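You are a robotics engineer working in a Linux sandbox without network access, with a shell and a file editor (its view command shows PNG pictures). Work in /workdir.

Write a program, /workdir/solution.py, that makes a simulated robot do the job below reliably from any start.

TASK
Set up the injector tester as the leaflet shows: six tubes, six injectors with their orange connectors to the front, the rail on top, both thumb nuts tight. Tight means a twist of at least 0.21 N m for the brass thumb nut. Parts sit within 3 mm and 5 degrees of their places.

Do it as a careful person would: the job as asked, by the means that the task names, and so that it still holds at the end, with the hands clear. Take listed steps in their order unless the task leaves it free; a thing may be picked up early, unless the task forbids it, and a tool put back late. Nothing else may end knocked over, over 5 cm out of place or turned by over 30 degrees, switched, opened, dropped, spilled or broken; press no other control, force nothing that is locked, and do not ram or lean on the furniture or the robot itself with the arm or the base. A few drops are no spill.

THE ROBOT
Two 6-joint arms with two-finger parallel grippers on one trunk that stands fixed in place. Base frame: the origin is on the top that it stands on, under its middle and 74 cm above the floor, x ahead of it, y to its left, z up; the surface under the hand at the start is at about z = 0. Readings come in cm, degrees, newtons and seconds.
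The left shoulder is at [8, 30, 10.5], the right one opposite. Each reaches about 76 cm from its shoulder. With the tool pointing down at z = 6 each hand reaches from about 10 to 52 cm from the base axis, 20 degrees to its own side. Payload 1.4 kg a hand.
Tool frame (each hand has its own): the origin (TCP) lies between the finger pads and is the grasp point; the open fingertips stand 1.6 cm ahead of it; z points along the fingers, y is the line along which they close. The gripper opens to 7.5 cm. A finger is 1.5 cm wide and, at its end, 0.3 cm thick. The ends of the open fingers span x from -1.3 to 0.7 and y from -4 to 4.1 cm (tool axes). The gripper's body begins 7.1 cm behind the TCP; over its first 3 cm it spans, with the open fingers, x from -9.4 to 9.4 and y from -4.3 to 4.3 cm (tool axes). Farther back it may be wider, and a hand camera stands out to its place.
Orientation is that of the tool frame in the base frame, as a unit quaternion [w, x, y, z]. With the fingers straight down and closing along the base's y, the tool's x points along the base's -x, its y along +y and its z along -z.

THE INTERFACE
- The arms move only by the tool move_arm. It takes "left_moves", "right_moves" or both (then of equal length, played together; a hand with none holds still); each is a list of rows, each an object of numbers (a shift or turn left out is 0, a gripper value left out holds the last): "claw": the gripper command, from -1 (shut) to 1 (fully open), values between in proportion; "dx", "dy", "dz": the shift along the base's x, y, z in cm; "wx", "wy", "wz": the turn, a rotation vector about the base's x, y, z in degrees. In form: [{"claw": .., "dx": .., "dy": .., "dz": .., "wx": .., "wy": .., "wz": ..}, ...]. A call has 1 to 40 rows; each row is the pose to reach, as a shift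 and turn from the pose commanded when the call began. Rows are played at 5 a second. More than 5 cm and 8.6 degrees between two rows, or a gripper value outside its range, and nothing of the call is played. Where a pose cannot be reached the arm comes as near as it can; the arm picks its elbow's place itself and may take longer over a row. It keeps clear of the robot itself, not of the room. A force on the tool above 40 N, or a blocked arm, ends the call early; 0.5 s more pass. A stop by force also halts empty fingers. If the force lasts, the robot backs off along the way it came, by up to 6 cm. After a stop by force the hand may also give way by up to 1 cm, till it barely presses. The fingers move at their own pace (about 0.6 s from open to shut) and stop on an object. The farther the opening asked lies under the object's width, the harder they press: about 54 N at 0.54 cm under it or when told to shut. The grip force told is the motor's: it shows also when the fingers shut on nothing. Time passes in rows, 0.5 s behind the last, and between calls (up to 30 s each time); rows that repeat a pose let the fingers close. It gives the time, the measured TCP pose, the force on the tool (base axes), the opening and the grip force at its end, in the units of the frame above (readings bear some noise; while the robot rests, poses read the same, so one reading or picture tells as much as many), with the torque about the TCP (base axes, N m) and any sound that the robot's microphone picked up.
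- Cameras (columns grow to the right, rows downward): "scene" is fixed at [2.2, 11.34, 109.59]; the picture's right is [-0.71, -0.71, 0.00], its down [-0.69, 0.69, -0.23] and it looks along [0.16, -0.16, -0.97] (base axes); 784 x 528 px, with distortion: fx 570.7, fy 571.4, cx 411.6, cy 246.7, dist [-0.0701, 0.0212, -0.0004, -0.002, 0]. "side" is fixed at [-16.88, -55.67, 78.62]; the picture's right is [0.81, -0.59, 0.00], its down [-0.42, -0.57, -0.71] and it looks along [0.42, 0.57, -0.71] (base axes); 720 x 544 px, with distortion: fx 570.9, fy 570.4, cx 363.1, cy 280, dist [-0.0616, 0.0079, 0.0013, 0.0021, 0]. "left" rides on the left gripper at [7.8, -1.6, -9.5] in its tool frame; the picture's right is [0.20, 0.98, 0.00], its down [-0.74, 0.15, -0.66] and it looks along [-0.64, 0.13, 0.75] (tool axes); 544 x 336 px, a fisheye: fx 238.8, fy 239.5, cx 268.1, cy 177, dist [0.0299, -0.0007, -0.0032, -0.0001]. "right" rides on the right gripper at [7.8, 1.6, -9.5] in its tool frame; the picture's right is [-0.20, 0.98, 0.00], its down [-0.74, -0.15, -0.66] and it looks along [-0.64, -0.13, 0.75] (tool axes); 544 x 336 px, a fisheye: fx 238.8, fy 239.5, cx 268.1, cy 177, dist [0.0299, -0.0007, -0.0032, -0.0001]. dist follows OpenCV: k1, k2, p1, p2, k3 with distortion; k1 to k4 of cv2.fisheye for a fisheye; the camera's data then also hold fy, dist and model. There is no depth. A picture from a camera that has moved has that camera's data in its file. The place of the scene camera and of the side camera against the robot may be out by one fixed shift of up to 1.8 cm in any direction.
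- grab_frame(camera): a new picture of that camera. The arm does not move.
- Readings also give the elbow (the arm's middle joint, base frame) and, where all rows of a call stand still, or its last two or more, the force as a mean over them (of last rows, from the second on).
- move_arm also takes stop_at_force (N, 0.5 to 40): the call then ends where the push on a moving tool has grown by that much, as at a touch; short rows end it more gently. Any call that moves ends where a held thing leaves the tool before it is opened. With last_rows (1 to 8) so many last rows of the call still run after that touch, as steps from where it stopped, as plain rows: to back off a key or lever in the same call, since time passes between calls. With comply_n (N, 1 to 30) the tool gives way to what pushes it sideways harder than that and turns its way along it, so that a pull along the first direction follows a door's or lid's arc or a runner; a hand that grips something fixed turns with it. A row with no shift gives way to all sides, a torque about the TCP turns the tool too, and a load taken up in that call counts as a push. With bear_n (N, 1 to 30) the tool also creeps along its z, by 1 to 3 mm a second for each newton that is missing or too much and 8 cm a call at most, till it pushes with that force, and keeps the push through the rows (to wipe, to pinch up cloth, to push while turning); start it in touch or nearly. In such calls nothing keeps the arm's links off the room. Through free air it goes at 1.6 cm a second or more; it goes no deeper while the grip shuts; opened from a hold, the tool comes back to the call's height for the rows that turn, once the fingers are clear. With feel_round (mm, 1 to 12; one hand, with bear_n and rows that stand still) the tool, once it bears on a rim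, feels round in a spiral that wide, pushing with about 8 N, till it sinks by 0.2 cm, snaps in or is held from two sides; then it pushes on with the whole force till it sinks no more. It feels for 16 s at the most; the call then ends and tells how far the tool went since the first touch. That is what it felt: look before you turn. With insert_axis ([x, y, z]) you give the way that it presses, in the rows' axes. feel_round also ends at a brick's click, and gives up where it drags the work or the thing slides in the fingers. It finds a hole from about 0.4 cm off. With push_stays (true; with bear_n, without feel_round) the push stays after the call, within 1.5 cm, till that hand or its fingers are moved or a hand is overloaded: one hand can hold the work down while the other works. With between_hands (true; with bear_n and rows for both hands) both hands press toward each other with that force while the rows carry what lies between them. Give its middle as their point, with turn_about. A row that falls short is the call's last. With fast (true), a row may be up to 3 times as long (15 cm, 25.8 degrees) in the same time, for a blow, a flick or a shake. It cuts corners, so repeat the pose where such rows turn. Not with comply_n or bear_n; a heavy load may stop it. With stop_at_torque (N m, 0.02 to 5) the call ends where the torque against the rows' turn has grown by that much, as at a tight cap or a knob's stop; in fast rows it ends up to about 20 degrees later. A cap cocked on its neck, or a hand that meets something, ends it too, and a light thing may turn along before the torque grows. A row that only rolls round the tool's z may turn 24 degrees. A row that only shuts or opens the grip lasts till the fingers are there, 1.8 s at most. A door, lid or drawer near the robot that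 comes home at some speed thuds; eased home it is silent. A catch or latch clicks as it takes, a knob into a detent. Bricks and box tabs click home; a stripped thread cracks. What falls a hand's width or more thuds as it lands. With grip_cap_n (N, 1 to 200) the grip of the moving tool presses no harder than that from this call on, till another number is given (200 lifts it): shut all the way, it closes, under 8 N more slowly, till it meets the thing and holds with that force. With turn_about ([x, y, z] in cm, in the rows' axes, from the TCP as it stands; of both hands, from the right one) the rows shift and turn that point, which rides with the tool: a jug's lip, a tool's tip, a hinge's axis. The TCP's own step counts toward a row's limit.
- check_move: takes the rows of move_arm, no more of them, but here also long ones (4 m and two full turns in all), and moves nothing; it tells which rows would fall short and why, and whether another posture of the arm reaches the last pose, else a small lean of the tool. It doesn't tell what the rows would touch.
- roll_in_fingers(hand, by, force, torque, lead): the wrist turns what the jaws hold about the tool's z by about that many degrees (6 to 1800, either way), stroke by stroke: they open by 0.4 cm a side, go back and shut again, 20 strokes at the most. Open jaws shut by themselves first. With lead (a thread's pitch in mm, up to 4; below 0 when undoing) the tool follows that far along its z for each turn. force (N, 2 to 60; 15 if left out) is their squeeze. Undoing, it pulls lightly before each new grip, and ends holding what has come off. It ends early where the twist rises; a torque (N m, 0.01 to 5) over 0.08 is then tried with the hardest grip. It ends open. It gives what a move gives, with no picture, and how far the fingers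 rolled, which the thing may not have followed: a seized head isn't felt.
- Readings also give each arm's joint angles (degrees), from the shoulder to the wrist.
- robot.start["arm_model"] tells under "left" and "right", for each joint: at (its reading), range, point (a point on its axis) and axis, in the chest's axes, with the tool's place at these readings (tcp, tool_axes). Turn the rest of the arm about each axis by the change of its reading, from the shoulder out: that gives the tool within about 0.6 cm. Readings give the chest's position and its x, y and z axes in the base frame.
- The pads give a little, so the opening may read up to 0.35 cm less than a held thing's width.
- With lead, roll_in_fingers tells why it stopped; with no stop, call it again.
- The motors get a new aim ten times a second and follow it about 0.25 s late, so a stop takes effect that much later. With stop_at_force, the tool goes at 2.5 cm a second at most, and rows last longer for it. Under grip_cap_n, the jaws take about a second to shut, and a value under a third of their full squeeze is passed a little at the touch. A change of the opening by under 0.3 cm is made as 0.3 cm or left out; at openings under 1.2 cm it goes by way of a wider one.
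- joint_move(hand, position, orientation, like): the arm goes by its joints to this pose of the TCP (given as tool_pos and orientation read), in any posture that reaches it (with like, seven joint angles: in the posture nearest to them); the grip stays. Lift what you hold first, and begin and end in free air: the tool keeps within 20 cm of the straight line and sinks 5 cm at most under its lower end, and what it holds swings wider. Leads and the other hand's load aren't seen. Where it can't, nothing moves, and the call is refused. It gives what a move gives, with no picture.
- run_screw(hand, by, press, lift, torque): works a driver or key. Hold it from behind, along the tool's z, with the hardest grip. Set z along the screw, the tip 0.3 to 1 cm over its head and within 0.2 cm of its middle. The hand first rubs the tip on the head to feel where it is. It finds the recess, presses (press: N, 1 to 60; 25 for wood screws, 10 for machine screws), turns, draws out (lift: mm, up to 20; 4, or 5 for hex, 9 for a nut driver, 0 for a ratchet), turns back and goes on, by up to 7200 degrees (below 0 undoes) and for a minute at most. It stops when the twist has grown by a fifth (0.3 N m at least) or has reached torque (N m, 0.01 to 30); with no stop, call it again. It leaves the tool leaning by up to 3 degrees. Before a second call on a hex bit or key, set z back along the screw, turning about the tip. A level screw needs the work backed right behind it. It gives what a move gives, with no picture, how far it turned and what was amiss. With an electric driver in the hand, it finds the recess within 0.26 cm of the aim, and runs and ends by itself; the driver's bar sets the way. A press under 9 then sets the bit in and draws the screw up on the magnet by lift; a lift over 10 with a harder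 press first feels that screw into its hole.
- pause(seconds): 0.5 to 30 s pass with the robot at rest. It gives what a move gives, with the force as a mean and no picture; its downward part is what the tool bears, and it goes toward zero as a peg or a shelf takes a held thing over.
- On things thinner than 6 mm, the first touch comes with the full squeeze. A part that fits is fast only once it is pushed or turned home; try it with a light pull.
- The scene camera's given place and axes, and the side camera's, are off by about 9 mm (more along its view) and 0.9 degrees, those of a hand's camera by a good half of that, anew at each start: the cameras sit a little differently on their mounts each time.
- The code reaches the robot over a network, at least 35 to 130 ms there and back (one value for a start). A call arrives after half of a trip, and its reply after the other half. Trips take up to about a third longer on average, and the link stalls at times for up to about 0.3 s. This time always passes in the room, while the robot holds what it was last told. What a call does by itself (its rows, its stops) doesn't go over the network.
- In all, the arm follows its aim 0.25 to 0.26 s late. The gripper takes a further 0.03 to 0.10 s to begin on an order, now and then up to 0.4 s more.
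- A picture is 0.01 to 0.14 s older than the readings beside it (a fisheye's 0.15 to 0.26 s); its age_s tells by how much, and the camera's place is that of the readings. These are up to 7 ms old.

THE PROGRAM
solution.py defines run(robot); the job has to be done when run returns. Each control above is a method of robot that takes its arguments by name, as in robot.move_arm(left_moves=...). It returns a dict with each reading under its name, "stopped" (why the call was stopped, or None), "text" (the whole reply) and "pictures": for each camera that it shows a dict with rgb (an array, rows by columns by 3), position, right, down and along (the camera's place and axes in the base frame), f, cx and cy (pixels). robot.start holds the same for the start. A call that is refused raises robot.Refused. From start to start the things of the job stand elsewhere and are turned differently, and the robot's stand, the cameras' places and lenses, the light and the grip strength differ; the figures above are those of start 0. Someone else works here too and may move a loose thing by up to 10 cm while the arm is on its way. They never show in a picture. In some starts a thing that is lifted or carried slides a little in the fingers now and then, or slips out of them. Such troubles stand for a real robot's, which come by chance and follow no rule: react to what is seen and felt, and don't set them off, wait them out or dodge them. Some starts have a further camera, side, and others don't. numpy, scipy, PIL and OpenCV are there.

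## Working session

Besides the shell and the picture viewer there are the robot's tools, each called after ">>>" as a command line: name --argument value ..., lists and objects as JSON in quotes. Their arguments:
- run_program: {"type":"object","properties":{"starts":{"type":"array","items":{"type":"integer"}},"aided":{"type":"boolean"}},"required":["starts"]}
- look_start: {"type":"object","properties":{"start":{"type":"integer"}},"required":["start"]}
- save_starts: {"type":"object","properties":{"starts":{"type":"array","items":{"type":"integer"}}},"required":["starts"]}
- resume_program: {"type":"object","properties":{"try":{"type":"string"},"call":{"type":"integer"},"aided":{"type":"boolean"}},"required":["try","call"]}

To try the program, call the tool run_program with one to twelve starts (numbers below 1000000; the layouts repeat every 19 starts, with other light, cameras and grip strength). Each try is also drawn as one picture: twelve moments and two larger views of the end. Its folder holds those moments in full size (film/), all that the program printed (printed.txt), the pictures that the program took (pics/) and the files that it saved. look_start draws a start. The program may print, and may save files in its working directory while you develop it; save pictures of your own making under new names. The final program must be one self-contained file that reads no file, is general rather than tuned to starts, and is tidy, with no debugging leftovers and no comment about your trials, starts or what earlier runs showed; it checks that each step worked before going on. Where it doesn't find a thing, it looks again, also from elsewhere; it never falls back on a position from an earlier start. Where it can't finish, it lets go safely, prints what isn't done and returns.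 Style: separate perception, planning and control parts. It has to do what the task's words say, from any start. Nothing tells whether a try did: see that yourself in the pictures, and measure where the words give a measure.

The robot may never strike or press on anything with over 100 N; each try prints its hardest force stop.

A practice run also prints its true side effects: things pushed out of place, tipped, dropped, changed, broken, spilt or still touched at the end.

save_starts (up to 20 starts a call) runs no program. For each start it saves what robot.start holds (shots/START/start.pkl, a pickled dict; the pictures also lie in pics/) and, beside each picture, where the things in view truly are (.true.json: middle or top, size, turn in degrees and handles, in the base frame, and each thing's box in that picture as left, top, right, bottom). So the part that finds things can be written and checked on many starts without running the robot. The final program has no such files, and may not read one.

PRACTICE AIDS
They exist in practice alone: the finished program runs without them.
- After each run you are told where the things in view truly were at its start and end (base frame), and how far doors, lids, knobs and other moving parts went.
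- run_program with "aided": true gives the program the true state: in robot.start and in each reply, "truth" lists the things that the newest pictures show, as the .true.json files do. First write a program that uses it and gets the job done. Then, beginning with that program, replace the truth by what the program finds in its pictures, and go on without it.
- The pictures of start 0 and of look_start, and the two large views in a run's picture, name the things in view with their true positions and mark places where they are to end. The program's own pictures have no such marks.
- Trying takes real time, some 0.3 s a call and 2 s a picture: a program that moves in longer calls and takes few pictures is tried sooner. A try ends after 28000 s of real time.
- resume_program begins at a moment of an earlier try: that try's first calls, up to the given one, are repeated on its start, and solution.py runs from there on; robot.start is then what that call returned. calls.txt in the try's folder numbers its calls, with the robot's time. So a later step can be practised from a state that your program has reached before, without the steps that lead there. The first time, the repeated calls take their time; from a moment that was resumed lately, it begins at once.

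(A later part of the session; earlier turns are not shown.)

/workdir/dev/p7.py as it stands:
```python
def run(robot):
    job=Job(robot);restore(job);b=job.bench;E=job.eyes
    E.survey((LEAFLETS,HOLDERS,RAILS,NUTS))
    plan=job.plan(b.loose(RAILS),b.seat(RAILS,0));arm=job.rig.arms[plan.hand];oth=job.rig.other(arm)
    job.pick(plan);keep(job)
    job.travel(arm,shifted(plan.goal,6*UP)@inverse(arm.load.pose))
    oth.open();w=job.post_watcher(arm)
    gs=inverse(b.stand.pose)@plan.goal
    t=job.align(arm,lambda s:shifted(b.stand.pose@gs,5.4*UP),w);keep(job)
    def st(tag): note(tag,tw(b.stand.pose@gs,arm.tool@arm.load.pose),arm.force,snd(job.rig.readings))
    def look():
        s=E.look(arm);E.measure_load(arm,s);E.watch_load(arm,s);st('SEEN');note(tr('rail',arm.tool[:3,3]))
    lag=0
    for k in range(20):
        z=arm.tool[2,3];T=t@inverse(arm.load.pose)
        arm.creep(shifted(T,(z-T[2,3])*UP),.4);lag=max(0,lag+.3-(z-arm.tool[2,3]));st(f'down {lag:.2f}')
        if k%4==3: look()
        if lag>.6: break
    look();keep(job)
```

```bash
cd /workdir; ls; ls dev dev/src runs; wc -l dev/src/*.py
```

```text
__pycache__
dev
pics
runs
shots
solution.py
start0
v
dev:
R.py
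S.py
ba0.py
ba1.py
base.py
cal2.py
cam.py
crops.py
ed.py
fing.pkl
fing.py
fing2.py
geo.py
hook.py
inj.pkl
inj2.py
k.py
kfit.py
kfit2.py
kin.py
kin0.py
lay.py
lib0.py
mk.sh
mont.py
o1
o2
ortho.py
p0.py
p1.py
p2.py
p3.py
p4.py
p5.py
p6.py
p7.py
p8.py
p9.py
probe.sh
rail2.py
raw.py
replay.py
show0.py
shp.py
src
src_v1
st3.pkl
st3.py
st4.pkl
st4.py
stand1.pkl
stand1.py
stand2.pkl
stand2.py
stands.pkl
t0.py
t2.py
t3.py
t_det.py
t_plan.py
t_stand.py
trk.py
util.py
world.py
z1.py

dev/src:
00_head.py
10_kin.py
20_solid.py
25_models.py
26_things.py
30_picture.py
40_fit.py
50_calib.py
55_survey.py
57_bench.py
60_space.py
62_grasp.py
70_arm.py
75_eyes.py
80_job.py

runs:
002_start0
003_start0
003_start19
003_start38
004_start0
005_start1
006_start1
006_start7
007_start10
008_start10
008_start12
009_start10
010_start10
011_start10
012_start10
013_start10
014_start10
  102 dev/src/00_head.py
   74 dev/src/10_kin.py
  156 dev/src/20_solid.py
   39 dev/src/25_models.py
   37 dev/src/26_things.py
  109 dev/src/30_picture.py
  158 dev/src/40_fit.py
  106 dev/src/50_calib.py
  130 dev/src/55_survey.py
   93 dev/src/57_bench.py
  128 dev/src/60_space.py
  143 dev/src/62_grasp.py
  152 dev/src/70_arm.py
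  150 dev/src/75_eyes.py
  414 dev/src/80_job.py
 1991 total
```

```bash
cd /workdir; cat dev/src/80*.py; cat dev/hook.py; cat dev/probe.sh; cat dev/mk.sh; cat dev/p0.py
```

```text
# ======================================================================================
# Control: carrying parts
# ======================================================================================

CRUISE = 11.5


def park_pose(hand):
    heading = 105 * DEG * SIDE[hand]
    return tool_pose(arm_base(hand) + rot_z(heading) @ [24, 0, 14.5], heading, 26 * DEG)


class Carrier:
    """Leads the arms about the bench, picks parts up and puts them down."""

    def __init__(self, rig, bench, eyes):
        self.rig, self.bench, self.eyes = rig, bench, eyes

    def try_travel(self, arm, pose):
        """Go to a pose if there is a free way."""
        way = self.rig.space(arm, self.bench.obstacles(), load=arm.load).way(arm.tool, pose, CRUISE)
        if way:
            arm.move(way)
            arm.trim = np.eye(4)
        return way is not None

    def travel(self, arm, pose):
        if not self.try_travel(arm, pose):
            raise Trouble(f"there is no free way for the {arm.hand} arm")

    def park(self, arm):
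        if np.linalg.norm(arm.tool[:3, 3] - park_pose(arm.hand)[:3, 3]) > 5:
            self.travel(arm, park_pose(arm.hand))

    def sight_thing(self, arm, thing, shift):
        """Bring a loose thing's pose up to date from the hand's camera."""
        sight = self.eyes.look(arm)
        turn = 0.01 if thing.kind in (TUBES, NUTS) and tilt_of(thing.pose) < 0.3 else 120 * shift / thing.kind.size
        match = self.eyes.locate(sight, thing, on_bench(thing.pose, shift, turn), thing)
        note('pick', thing.kind.name, match.quality, match.count, tw(thing.pose, match.pose))  #D
        overlay('pick', sight.picture, [Body(thing.shape, match.pose), *self.bench.obstacles(thing)], sight.screens)  #D
        if match.quality < 0.5:
            raise Trouble(f"the {thing.kind.name} is not where it was")
        thing.pose = match.pose
        return sight

    def pick(self, plan):
        arm, thing, grip = self.rig.arms[plan.hand], plan.thing, GRIPS[plan.thing.kind]
        hold = inverse(thing.pose) @ plan.pick.tool
        back = plan.pick.away[:3, 3] - plan.pick.tool[:3, 3]
        self.park(self.rig.other(arm))
        self.travel(arm, plan.pick.away)
        arm.open(grip.width + PICK_PLAY)
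        sight = self.sight_thing(arm, thing, 0.5)
        for other in self.bench.things:
            if (other is not thing and other.kind in (TUBES, NUTS) and other.is_near(thing.pose, 16)
                    and self.bench.is_gone(sight.picture, other, sight.screens)):
                raise Trouble(f"a {other.kind.name} has been moved")
        if np.linalg.norm((thing.pose @ hold)[:3, 3] + back - arm.tool[:3, 3]) > 0.6:
            arm.move_to(shifted(thing.pose @ hold, 0.9 * back))
        arm.move_to(thing.pose @ hold)
        for _ in range(2):
            self.sight_thing(arm, thing, 0.25)
            if np.linalg.norm((thing.pose @ hold)[:3, 3] - arm.tool[:3, 3]) < 0.15:
                break
            arm.settle(thing.pose @ hold, 0.12)
        in_hand = inverse(arm.tool) @ thing.pose
        arm.open(0)
        note('gripped', arm.width, arm.force, arm.reading('grasp_force'))  #D
        if not -0.4 < arm.width - grip.width < 0.2:
            arm.open(grip.width + PICK_PLAY)
            arm.move_to(shifted(arm.tool, back))
            raise Trouble(f"the fingers missed the {thing.kind.name}")
        self.bench.things.remove(thing)
        arm.load, thing.pose, thing.width = thing, in_hand, arm.width
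        arm.move_to(shifted(arm.tool, grip.lift * UP))
        self.sight_load(arm)

    def sight_load(self, arm, watched=False, strained=False):
        """Bring the held part's pose up to date; if watched, also from the other hand's camera."""
        sight = self.eyes.look(arm, strained)
        if not (arm.holds and self.eyes.measure_load(arm, sight)):
            raise Trouble(f"the {arm.load.kind.name} is not in the fingers as it should be")
        if watched:
            self.eyes.watch_load(arm, sight)
        return sight

    def post_watcher(self, arm):
        """Bring the other hand's camera to where it sees this hand's part from another side, if it can."""
        watcher, (gripper, part) = self.rig.other(arm), arm.bodies(arm.tool)
        watcher.open()
        space = self.rig.space(watcher, self.bench.obstacles() + arm.bodies(shifted(arm.tool, -5 * UP)))
        picture = self.rig.picture(watcher.hand)

        def merit(tool):
            picture.pose, picture.open[:] = tool @ watcher.mount, 1
            self.eyes.hide_arms(picture, [arm])
            return view_merit(picture, part, [gripper, *watcher.bodies(tool)], (arm.tool @ arm.mount)[:3, 3])

        poses = sorted(viewpoints(space, part.position, (20, 40), (45, 90), 6, 60), key=merit, reverse=True)
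        note('watcher', len(poses), poses and (merit(poses[0]), (poses[0] @ watcher.mount)[:3, 3] - part.position))  #D
        return any(merit(pose) > 0 and self.try_travel(watcher, pose) for pose in poses[:3])

    def align(self, arm, find_goal, height, watched):
        """Bring the held part straight above its goal. Returns the goal as last seen."""
        turn = (0.3 if arm.load.kind is RAILS else 1.2) * DEG
        for _ in range(4):
            goal = find_goal(self.sight_load(arm, watched))
            miss = twist_between(shifted(goal, height * UP), arm.tool @ arm.load.pose)
            note('align', tw(shifted(goal, height * UP), arm.tool @ arm.load.pose), tr(arm.load.kind.name, arm.tool[:3, 3]))  #D
            if np.linalg.norm(miss[:2]) < 0.12 and abs(miss[2]) < 0.5 and np.linalg.norm(miss[3:]) < 1.5 * turn:
                break
            arm.settle(shifted(goal, height * UP) @ inverse(arm.load.pose), 0.1, turn)
        return goal

    def lower(self, arm, goal, entry, push):
        """Lower the held part, in short steps where it enters and where it comes home, until it bears push."""
        least, stalls = np.inf, 0
        for _ in range(30):
            height = (arm.tool @ arm.load.pose)[2, 3] - goal[2, 3]
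            if height < -0.05 or stalls > 4:
                break
            step = 0.9 if 1.5 < height < entry - 0.5 else min(0.35, height + 0.2)
            stopped = arm.creep(shifted(goal, height * UP) @ inverse(arm.load.pose), step, stop_at_force=22)
            sunk = height - (arm.tool @ arm.load.pose)[2, 3] + goal[2, 3]
            note('  down', tw(goal, arm.tool @ arm.load.pose), arm.force, stopped or '')  #D
            stalls = stalls + 1 if sunk < 0.5 * step else 0
            if not stalls:
                least = min(least, arm.force[2])
            if not arm.holds or (stalls and stopped) or arm.force[2] > min(least + push + 6 * (not stalls), 28):
                break

    def insert(self, arm, find_goal, entry):
        """Bring the held part to its goal, into which it enters from entry above. It is still held afterwards."""
        kind, watched = arm.load.kind, False
        self.travel(arm, shifted(find_goal(None), (entry + HOVER + 0.5) * UP) @ inverse(arm.load.pose))
        for attempt, aside in enumerate([0 * UP, 0 * UP, *circle(0.15, 0, 4)]):
            if not watched and attempt == (kind is not RAILS):
                watched = self.post_watcher(arm)
            goal = shifted(self.align(arm, find_goal, entry + HOVER, watched), aside)
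            self.lower(arm, goal, entry, min(9 + 3 * attempt, 16))
            self.sight_load(arm, watched, strained=True)
            note('lowered', attempt, tw(goal, arm.tool @ arm.load.pose), tr(kind.name, arm.tool[:3, 3]))  #D
            if (arm.tool @ arm.load.pose)[2, 3] - goal[2, 3] < 0.45:
                return
            arm.move_to(shifted(arm.tool, (goal[2, 3] + entry + HOVER + 0.6 - (arm.tool @ arm.load.pose)[2, 3]) * UP))
        raise Trouble(f"the {kind.name} does not go in")

    def release(self, arm, back):
        """Let go of the part and draw the fingers back."""
        arm.open(arm.load.width + 0.1 + RELEASE_PLAY)
        arm.load = None
        arm.move_to(shifted(arm.tool, back))


# ======================================================================================
# Control: turning the nuts
# ======================================================================================

PITCH = 0.125
TIGHT = 0.21
SNUG = 0.15
FIRM = 0.36


class NutTurner:
    """Turns the nut on one stud, stroke by stroke."""

    def __init__(self, carrier, slot):
        self.carrier, self.bench, self.eyes, self.slot = carrier, carrier.bench, carrier.eyes, slot
        rig, top = carrier.rig, self.bench.seat(NUTS, slot)
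        self.width = GRIPS[NUTS].width + SWING_PLAY
        spaces = [Space(hand, rig.calibration, self.bench.obstacles((NUTS, slot)), np.zeros((0, 4)), self.width)
                  for hand in HANDS]
        strokes = [stroke for space in spaces
                   for stroke in plan_strokes(space, top, shifted(top, (RAIL_TOP - top[2, 3]) * UP))]
        if not strokes:
            raise Trouble("no hand can turn the nut")
        self.stroke = max(strokes, key=lambda stroke: stroke.merit)
        self.arm = rig.arms[self.stroke.hand]
        note('stroke', slot, self.stroke.hand, self.stroke.tilt / DEG, self.stroke.headings[[0, -1]] / DEG)  #D

    @property
    def tools(self):
        return self.stroke.tools(self.bench.part(NUTS, self.slot).pose)

    @property
    def index(self):
        """Which of the stroke's poses the tool is nearest to."""
        return int(np.argmax([tool[:3, 1] @ self.arm.tool[:3, 1] for tool in self.tools]))

    @property
    def gap(self):
        return self.bench.part(NUTS, self.slot).position[2] - RAIL_TOP

    def swing_to(self, index):
        """Lead the open fingers round the nut."""
        steps = np.linspace(self.index, index, int(abs(index - self.index) / 1.5) + 2)
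        self.arm.move([self.tools[k] for k in steps[1:].round().astype(int)])

    def measure(self):
        """Find how high the nut sits."""
        sight, nut = self.eyes.look(self.arm), self.bench.part(NUTS, self.slot)
        match = self.eyes.locate(sight, nut, spread(np.array([0.02, 0.02, 0.2]), 0.2), (NUTS, self.slot))
        note('nut', match.quality, match.pose[2, 3], tr(' nut', nut.position), tr('rail', nut.position))  #D
        if match.quality < 0.45:
            overlay('nut', sight.picture, self.bench.obstacles(), sight.screens)  #D
            raise Trouble("the nut is not on its stud")
        self.bench.put(NUTS, self.slot, max(match.pose[2, 3], RAIL_TOP) - SEAT_Z[NUTS])

    def arrive(self):
        middle = self.tools[len(self.tools) // 2]
        self.carrier.park(self.carrier.rig.other(self.arm))
        self.carrier.travel(self.arm, shifted(middle, 3 * UP))
        self.arm.open(self.width)
        self.measure()
        self.arm.move_to(self.tools[len(self.tools) // 2])

    def leave(self):
        self.swing_to(len(self.tools) // 2)
        self.measure()
        self.arm.move_to(shifted(self.arm.tool, 3 * UP))

    def grip(self, look=False):
        """Take the nut at the start of the stroke."""
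        self.swing_to(0)
        if look:
            self.measure()
        self.arm.settle(self.tools[0], 0.18)
        self.arm.open(0)
        if not -0.4 < self.arm.width - GRIPS[NUTS].width < 0.2:
            self.arm.open(self.width)
            raise Trouble("the fingers missed the nut")

    def run_down(self):
        """Turn the nut down until it nearly touches the rail."""
        lead, press = PITCH * self.stroke.angle / (2 * np.pi), 0.1
        while (count := min(5, int((self.gap - 0.08) / lead))) > 0:
            before = self.gap
            for _ in range(count):
                self.grip()
                sink = (press if before > 0.55 else lead / 2) * UP
                stopped = self.arm.follow([shifted(tool, -sink) for tool in self.tools[2::2]], stop_at_torque=0.3)
                note('turn', self.arm.twist, self.arm.force, stopped or '')  #D
                self.arm.open(self.width)
                if stopped:
                    break
            self.measure()
            if before - self.gap < 0.3 * count * lead:
                press += 0.1
                if press > 0.55:
                    raise Trouble("the nut does not run down its thread")

    def idle_twist(self):
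        """What the joints' friction adds to the twist, felt on a part of the stroke with open fingers."""
        twists = []
        for tool in self.tools[self.index + 2::2][:5]:
            self.arm.move([tool])
            twists.append(self.arm.twist)
        return np.mean(twists[1:])

    def tighten(self, wanted):
        """Turn the nut in short steps until it resists with the wanted twist. Returns the twist that it took."""
        idle, best = self.idle_twist(), 0.0
        for _ in range(12):
            self.grip()
            twists, index = [0.0], 0
            while index < len(self.tools) - 1 and min(twists[-2:]) < wanted:
                goal = min(index + (1 if twists[-1] > 0.7 * wanted else 3), len(self.tools) - 1)
                self.arm.move(self.tools[index + 1:goal + 1])
                twists, index = twists + [self.arm.twist - idle], goal
            self.arm.open(self.width)
            reached = np.minimum(twists[1:], twists[:-1]).max()
            note('twists', idle, np.array(twists), tr(' nut', self.arm.tool[:3, 3]))  #D
            if reached >= wanted or TIGHT + 0.05 < reached < best + 0.02:
                return max(best, reached)
            best = max(best, reached)
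        raise Trouble("the nut does not get tight")


# ======================================================================================
# Control: the job
# ======================================================================================

KINDS = (LEAFLETS, HOLDERS, RAILS, TUBES, INJECTORS, NUTS)
PLACES = [*[(kind, slot) for kind in (TUBES, INJECTORS) for slot in (0, 5, 1, 4, 2, 3)],
          (RAILS, 0), (NUTS, 0), (NUTS, 1)]
TIGHTENING = [(1, SNUG), (0, FIRM), (1, FIRM)]


class Job:
    """The steps of the job in their order, and what is done when one of them fails."""

    def __init__(self, robot):
        self.rig = Rig(robot)
        self.bench = Bench(self.rig.calibration)
        self.eyes = Eyes(self.rig, self.bench)
        self.carrier = Carrier(self.rig, self.bench, self.eyes)
        self.twists = {}

    def prepare(self):
        for arm in self.rig.arms.values():
            any(self.eyes.find_mount(arm) for _ in range(3))
            arm.move(self.rig.space(arm, []).way(arm.tool, park_pose(arm.hand), STUD_TOP + 3))
        self.eyes.find_stand()
        self.eyes.survey(KINDS)
        for arm in reversed(self.rig.arms.values()):
            self.calibrate(arm)
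            self.carrier.park(arm)
        self.eyes.survey(KINDS)

    def calibrate(self, arm):
        """Look at the stand from several places, each time from where the arm is least well known."""
        calibration = self.rig.calibration
        for seed in range(6):
            space = self.rig.space(arm, self.bench.obstacles())
            point = transform(calibration.stand, [0, (0, 5, -5)[seed % 3], 3])
            poses = viewpoints(space, point, (20, 36), (20, 65), CRUISE + 2, seed=seed)
            if seed == 0:
                poses.sort(key=space.slack)
            else:
                poses.sort(key=lambda pose: np.linalg.slogdet(calibration.uncertainty(arm.hand, space.joints(pose)))[1])
            if any(self.carrier.try_travel(arm, pose) for pose in poses[:-4:-1]):
                self.eyes.look(arm)

    def plan(self, things, seat):
        best = None
        for thing, hand in itertools.product(things, HANDS):
            grip = GRIPS[thing.kind]
            spaces = [Space(hand, self.rig.calibration, self.bench.obstacles(thing), np.zeros((0, 4)), grip.width + play)
                      for play in (PICK_PLAY, RELEASE_PLAY)]
            plan = plan_transfer(*spaces, thing, seat)
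            if plan and (best is None or plan.cost < best.cost):
                best = plan
            if best and best.cost < 9 and hand == HANDS[-1]:
                break
        if best is None:
            raise Trouble("no grasp")
        return best

    def install(self, kind, slot):
        """Take a loose part of a kind and put it in its place."""
        seat = self.bench.seat(kind, slot)
        order = (lambda t: np.linalg.norm(t.position - seat[:3, 3])) if kind is NUTS else (lambda t: t.position[0])
        plan = self.plan(sorted(self.bench.loose(kind), key=order), seat)
        note('== PLAN', kind.name, slot, plan.hand, plan.cost, plan.thing.position, plan.pick.tool[:3, 2], plan.place.tool[:3, 2])  #D
        arm, turn = self.rig.arms[plan.hand], inverse(seat) @ plan.goal

        def find_goal(sight):
            goal = self.bench.seat(kind, slot) @ turn
            if sight and kind is INJECTORS:
                match = self.eyes.locate(sight, self.bench.part(TUBES, slot),
                                         spread(0.04, np.array([0.6, 0.6, 0.01])), (TUBES, slot))
                if match.quality > 0.6:
                    goal[:2, 3] = transform(match.pose, 10 * UP)[:2]
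            return goal

        self.carrier.pick(plan)
        self.carrier.insert(arm, find_goal, GRIPS[kind].entry)
        self.carrier.release(arm, plan.place.away[:3, 3] - plan.place.tool[:3, 3])
        sight = self.eyes.look(arm)
        self.bench.put(kind, slot)
        match, seated = self.eyes.check_part(sight, kind, slot)
        overlay('placed', sight.picture, self.bench.obstacles(), sight.screens)  #D
        if not seated:
            note('NOT SEATED')  #D

    def turn_nut(self, slot, twist):
        turner = NutTurner(self.carrier, slot)
        turner.arrive()
        turner.run_down()
        reached = turner.tighten(twist) if twist else 0.0
        turner.leave()
        self.twists[slot] = max(twist, reached)

    def next_step(self):
        """The first step that is not done yet, or None."""
        for kind, slot in PLACES:
            if (kind, slot) not in self.bench.placed:
                return functools.partial(self.install, kind, slot)
            if kind is NUTS and slot not in self.twists:
                return functools.partial(self.turn_nut, slot, 0.0)
        for slot, twist in TIGHTENING:
            if self.twists[slot] < twist:
                return functools.partial(self.turn_nut, slot, twist)
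        return None

    def recover(self):
        for arm in self.rig.arms.values():
            if arm.load and not arm.holds:
                arm.load = None
            assert not arm.load
        for arm in self.rig.arms.values():
            self.carrier.park(arm)
        self.eyes.survey(KINDS, fallen=True)

    def work(self):
        if not restore(self):  #D
            self.prepare()
        troubles = 0
        while (step := self.next_step()) and troubles < 4:
            keep(self)  #D
            try:
                step()
            except Trouble as trouble:
                note('TROUBLE', trouble, snd(self.rig.readings))  #D
                troubles += 1
                self.recover()
        for arm in self.rig.arms.values():
            self.carrier.park(arm)


def run(robot):
    Job(robot).work()


# ---- dev hook ----
import pickle as _pk, time as _tm, traceback as _tb, os as _os
np.set_printoptions(suppress=True,linewidth=170,precision=2)
class _H: log=[]; notes=[]; npic=0; ncall=0; truth=None; replay=None; out='.'; k=0
def note(*a):
    s=f'[{_H.ncall}] '+' '.join(f'{x:.2f}' if isinstance(x,(float,np.floating)) else str(x) for x in a); _H.notes.append(s)
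def tw(a,b):
    t=twist_between(a,b); return np.r_[t[:3],t[3:]/DEG]
def pz(p): return np.r_[p[:3,3],yaw_of(p)/DEG,tilt_of(p)/DEG]
def overlay(tag,pic,bodies,screens=(),sc=2):
    a=cv2.resize((255*np.clip(pic.colours,0,1)).astype(np.uint8)[:,:,::-1],None,fx=sc,fy=sc,interpolation=cv2.INTER_CUBIC)
    o=Outline(pic,bodies,screens,np.eye(4))
    if len(o):
        for p,f,c in zip(o.pixels,*o.edges(2)):
            cv2.circle(a,tuple(int(v) for v in ((p+.5)*sc-.5)*16),10,(0,255,0) if abs(f)<1.2 and c>.15 else (255,0,255),-1,cv2.LINE_AA,4)
    _H.k+=1
    cv2.imwrite(f'{_H.out}/o{_H.ncall:04d}_{tag}.jpg',a[::-1,::-1] if pic.fisheye else a,[1,85])
class _Proxy:
    def __init__(s,robot): s._r=robot; s.start=robot.start; s.Refused=robot.Refused; s._keep('start',{},robot.start,0)
    def _keep(s,name,kw,r,dt):
        r=dict(r); 
        if r.get('pictures'): r['pictures']={c:{**p,'rgb':cv2.imencode('.png',np.asarray(p['rgb']))[1]} for c,p in r['pictures'].items()}
        if r.get('truth'): _H.truth=r['truth']
        _H.log.append((name,kw,r,dt))
    def __getattr__(s,name):
        f=getattr(s._r,name)
        def g(**kw):
            t=_tm.time(); r=f(**kw); _H.ncall+=1; s._keep(name,kw,r,_tm.time()-t); return r
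        return g
def _kinds(): return {k.name:k for k in (LEAFLETS,HOLDERS,RAILS,TUBES,INJECTORS,NUTS)}
def keep(job):
    _pk.dump(dict(cal=job.rig.calibration.__dict__,mounts={h:a.mount for h,a in job.rig.arms.items()},scene=job.eyes.scene_in_stand,placed={(k.name,s):p for (k,s),p in job.bench.placed.items()},gains=job.rig.gains,twists=job.twists,
      things=[(t.kind.name,t.pose) for t in job.bench.things],loads={h:(a.load.kind.name,a.load.pose) for h,a in job.rig.arms.items() if a.load}),open(f'{_H.out}/state{_H.ncall:04d}.pkl','wb'))
def restore(job):
    import base64
    if not globals().get('_STATE'): return False
    s=_pk.loads(base64.b64decode(_STATE));K=_kinds();job.rig.calibration.__dict__.update(s['cal']);job.eyes.scene_in_stand=s['scene'];job.rig.gains=s.get('gains',{});job.twists=s.get('twists',{})
    for h,a in job.rig.arms.items():
        a.mount=s['mounts'][h]
        if h in s.get('loads',{}): a.load=Thing(K[s['loads'][h][0]],s['loads'][h][1])
    job.bench.placed={(K[k],i):p for (k,i),p in s['placed'].items()};job.bench.things=[Thing(K[k],p) for k,p in s.get('things',[])]
    if 'left_tool_pos' not in job.rig.readings: job.rig.readings=job.rig.robot.pause(seconds=.5)
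    return True
def tr(name,p):
    t=[t for t in _H.truth or [] if name[-4:] in t['name'] and 'holder' not in t['name']]
    t=min(t,key=lambda t:np.linalg.norm(np.array(t['centre'])-p),default=None)
    return t and (t['centre'],t['yaw'],t['tilt'],t['foot_top_z'])
def snd(r): return [l for l in r['text'].split('\n') if not l.startswith(('left_','right_','chest','time_s','stopped in'))and 'allow a turn' not in l]
_run=run
_H.fits=[];_SN={id(globals()[n]):n for n in ('STAND','TUBE','INJECTOR','RAIL','NUT','HOLDER','LEAFLET')}
_gs=gripper_shape
def gripper_shape(h,w):
    s=_gs(h,w);_SN[id(s)]=f'gripper_shape({h!r},{float(w)})';return s
_fo=fit_outline
def fit_outline(picture,bodies,screens,frame,cov,search=True):
    m=_fo(picture,bodies,screens,frame,cov,search)
    if picture.fisheye: _H.fits.append(dict(call=picture.call,pose=picture.pose,gain=picture.colours[100,200]/picture.raw[100,200],bodies=[(_SN.get(id(b.shape)),b.pose) for b in bodies],screens=[(_SN.get(id(b.shape)),b.pose) for b in screens],frame=frame,cov=cov,search=search,result=m.pose,q=m.quality))
    return m
_pi=Picture.__init__
def _pinit(s,d): _pi(s,d);s.call=_H.ncall
Picture.__init__=_pinit
def run(robot):
    t=_tm.time()
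    try: _run(_Proxy(robot))
    except Exception: note(_tb.format_exc()); print(_tb.format_exc()[-700:])
    finally:
        note('calls',_H.ncall,'real',_tm.time()-t,'in calls',sum(x[3] for x in _H.log))
        open(f'{_H.out}/notes.txt','w').write('\n'.join(_H.notes)+'\n')
        if not _H.replay: _pk.dump(_H.log,open('log.pkl','wb'));_pk.dump(_H.fits,open('fits.pkl','wb'))
        print('\n'.join(n[:110] for n in _H.notes if 'TROUBLE' in n or 'NOT SEATED' in n)[-500:],_H.notes[-1])

#!/bin/bash
# probe.sh p7.py [state.pkl]  -> solution.py
cd /workdir/dev; ./mk.sh; cat S.py $1 hook.py > ../solution.py
if [ -n "$2" ]; then echo "_STATE='$(base64 -w0 $2)'" >> ../solution.py; fi
python3 -m py_compile ../solution.py
#!/bin/bash
cd /workdir; cat dev/src/*.py > dev/S.py
```

>>> run_program --starts '[12,10,9]' --aided true

```text
start 12: the program ran to its end; ended at 1610 s after 759 calls; force stops 0; side effects: none; picture: runs/015_start12/film.png
truly, at the start (base frame, cm): measuring tube middle [22.8, 33.6, 5.0], turned -119.0 degrees; fuel injector middle [25.0, -27.0, 4.0], turned -55.0 degrees; measuring tube middle [41.2, 31.2, 5.0], turned -98.0 degrees; fuel injector middle [27.9, -31.1, 4.0], turned -55.0 degrees; measuring tube middle [30.8, 32.9, 5.0], turned -86.0 degrees; fuel injector middle [30.8, -35.2, 4.0], turned -55.0 degrees; measuring tube middle [36.2, 29.5, 5.0], turned -91.0 degrees; fuel injector middle [30.4, -23.3, 4.0], turned -55.0 degrees; measuring tube middle [47.5, 32.1, 5.0], turned -108.0 degrees; fuel injector middle [33.2, -27.4, 4.0], turned -55.0 degrees; measuring tube middle [26.8, 47.5, 5.0], turned 167.0 degrees; fuel injector middle [36.1, -31.4, 4.0], turned -55.0 degrees; red fuel rail middle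 [42.7, 3.4, 2.1], turned -95.0 degrees; brass thumb nut middle [55.5, 17.3, 1.0], turned -168.0 degrees; brass thumb nut middle [49.0, -9.7, 1.0], turned -112.0 degrees; injector holder middle [31.0, -28.9, 1.1], turned -55.0 degrees
truly, at the end (base frame, cm): measuring tube middle [31.5, 16.5, 7.0], turned 150.0 degrees; fuel injector middle [30.8, 11.9, 13.8], turned -90.0 degrees; measuring tube middle [31.5, 7.3, 7.0], turned -146.0 degrees; fuel injector middle [30.7, 16.5, 13.8], turned -90.0 degrees; measuring tube middle [31.5, 11.9, 7.0], turned -84.0 degrees; fuel injector middle [30.8, 7.3, 13.8], turned -90.0 degrees; measuring tube middle [31.5, -1.9, 7.0], turned 179.0 degrees; fuel injector middle [30.7, -1.9, 13.8], turned -90.0 degrees; measuring tube middle [31.5, 2.7, 7.0], turned -146.0 degrees; fuel injector middle [30.8, 2.7, 13.8], turned -90.0 degrees; measuring tube middle [31.5, -6.5, 7.0], turned 105.0 degrees; fuel injector middle [30.8, -6.5, 13.8], turned -90.0 degrees; red fuel rail middle [31.5, 5.0, 18.0], turned -90.0 degrees; brass thumb nut middle [31.5, 20.2, 19.5], turned -125.0 degrees; brass thumb nut middle [31.5, -10.2, 19.5], turned -10.0 degrees
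[451] NOT SEATED [759] calls 759 real 1364.83 in calls 1197.27

start 10: the program ran to its end; ended at 381 s after 70 calls; force stops 0; side effects: none; picture: runs/015_start10/film.png
truly, at the start (base frame, cm): measuring tube middle [20.9, 16.3, 5.0], turned -99.0 degrees; fuel injector middle [22.6, -36.0, 4.0], turned -76.0 degrees; measuring tube middle [25.8, 25.0, 5.0], turned 85.0 degrees; fuel injector middle [23.8, -40.9, 4.0], turned -76.0 degrees; measuring tube middle [28.1, 31.9, 5.0], turned -77.0 degrees; fuel injector middle [25.0, -45.7, 4.0], turned -76.0 degrees; measuring tube middle [31.8, 20.2, 5.0], turned -107.0 degrees; fuel injector middle [28.9, -34.4, 4.0], turned -76.0 degrees; measuring tube middle [47.7, 25.7, 5.0], turned -88.0 degrees; fuel injector middle [30.1, -39.3, 4.0], turned -76.0 degrees; measuring tube middle [34.0, 33.7, 5.0], turned -64.0 degrees; fuel injector middle [31.3, -44.1, 4.0], turned -76.0 degrees; red fuel rail middle [48.7, 2.5, 2.1], turned -101.0 degrees; brass thumb nut middle [57.3, 19.7, 1.0], turned -58.0 degrees; brass thumb nut middle [50.1, -30.8, 1.0], turned -91.0 degrees; injector holder middle [27.5, -40.0, 1.1], turned -76.0 degrees
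truly, at the end (base frame, cm): measuring tube middle [20.9, 16.3, 5.0], turned -99.0 degrees; fuel injector middle [22.6, -36.0, 4.0], turned -76.0 degrees; measuring tube middle [25.8, 25.0, 5.0], turned 85.0 degrees; fuel injector middle [23.8, -40.9, 4.0], turned -76.0 degrees; measuring tube middle [28.1, 31.9, 5.0], turned -77.0 degrees; fuel injector middle [25.0, -45.7, 4.0], turned -76.0 degrees; measuring tube middle [31.8, 20.2, 5.0], turned -107.0 degrees; fuel injector middle [28.9, -34.4, 4.0], turned -76.0 degrees; measuring tube middle [47.7, 25.7, 5.0], turned -88.0 degrees; fuel injector middle [30.1, -39.3, 4.0], turned -76.0 degrees; measuring tube middle [34.0, 33.7, 5.0], turned -64.0 degrees; fuel injector middle [31.3, -44.1, 4.0], turned -76.0 degrees; red fuel rail middle [48.7, 2.5, 2.1], turned -101.0 degrees; brass thumb nut middle [57.3, 19.7, 1.0], turned -58.0 degrees; brass thumb nut middle [50.1, -30.8, 1.0], turned -91.0 degrees; injector holder middle [27.5, -40.0, 1.1], turned -76.0 degrees
[45] TROUBLE the right arm stopped: the arm fell short ['right hand out of reach, approached as far as the arm
[52] TROUBLE the right arm stopped: the arm fell short ['right hand out of reach, approached as far as the arm
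[59] TROUBLE the right arm stopped: the arm fell short ['right hand out of reach, approached as far as the arm
[66] TROUBLE the right arm stopped: the arm fell short ['right hand out of reach, approached as far as the arm [70] calls 70 real 267.20 in calls 179.38

start 9: the program ran to its end; ended at 509 s after 226 calls; force stops 0; side effects: none; picture: runs/015_start9/film.png
truly, at the start (base frame, cm): measuring tube middle [23.6, 47.7, 5.0], turned 67.0 degrees; fuel injector middle [19.7, -4.9, 4.0], turned -93.0 degrees; measuring tube middle [17.3, 57.4, 5.0], turned -103.0 degrees; fuel injector middle [19.4, -9.9, 4.0], turned -93.0 degrees; measuring tube middle [25.4, 57.7, 5.0], turned -148.0 degrees; fuel injector middle [19.1, -14.9, 4.0], turned -93.0 degrees; measuring tube middle [33.1, 49.9, 5.0], turned -101.0 degrees; fuel injector middle [26.2, -5.3, 4.0], turned -93.0 degrees; measuring tube middle [42.9, 56.5, 5.0], turned -1.0 degrees; fuel injector middle [25.9, -10.3, 4.0], turned -93.0 degrees; measuring tube middle [37.1, 65.2, 5.0], turned -85.0 degrees; fuel injector middle [25.6, -15.2, 4.0], turned -93.0 degrees; red fuel rail middle [46.8, 20.9, 2.1], turned -108.0 degrees; brass thumb nut middle [42.2, 51.4, 1.0], turned -125.0 degrees; brass thumb nut middle [40.2, -2.5, 1.0], turned -78.0 degrees; injector holder middle [23.2, -10.1, 1.1], turned -93.0 degrees
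truly, at the end (base frame, cm): measuring tube middle [31.5, 13.5, 7.0], turned 137.0 degrees; fuel injector middle [19.7, -4.9, 4.0], turned -93.0 degrees; measuring tube middle [31.5, 36.5, 7.0], turned 167.0 degrees; fuel injector middle [19.4, -9.9, 4.0], turned -93.0 degrees; measuring tube middle [31.5, 31.9, 7.0], turned 162.0 degrees; fuel injector middle [19.1, -14.9, 4.0], turned -93.0 degrees; measuring tube middle [31.5, 18.1, 7.0], turned -162.0 degrees; fuel injector middle [26.2, -5.3, 4.0], turned -93.0 degrees; measuring tube middle [31.5, 22.7, 7.0], turned -62.0 degrees; fuel injector middle [25.9, -10.3, 4.0], turned -93.0 degrees; measuring tube middle [31.5, 27.3, 7.0], turned -175.0 degrees; fuel injector middle [25.6, -15.2, 4.0], turned -93.0 degrees; red fuel rail middle [46.8, 20.9, 2.1], turned -108.0 degrees; brass thumb nut middle [42.2, 51.4, 1.0], turned -125.0 degrees; brass thumb nut middle [40.2, -2.5, 1.0], turned -78.0 degrees
[220] TROUBLE there is no free way for the left arm []
[223] TROUBLE there is no free way for the left arm []
[224] TROUBLE there is no free way for the left arm []
[225] TROUBLE there is no free way for the left arm [] [226] calls 226 real 481.34 in calls 346.79
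```

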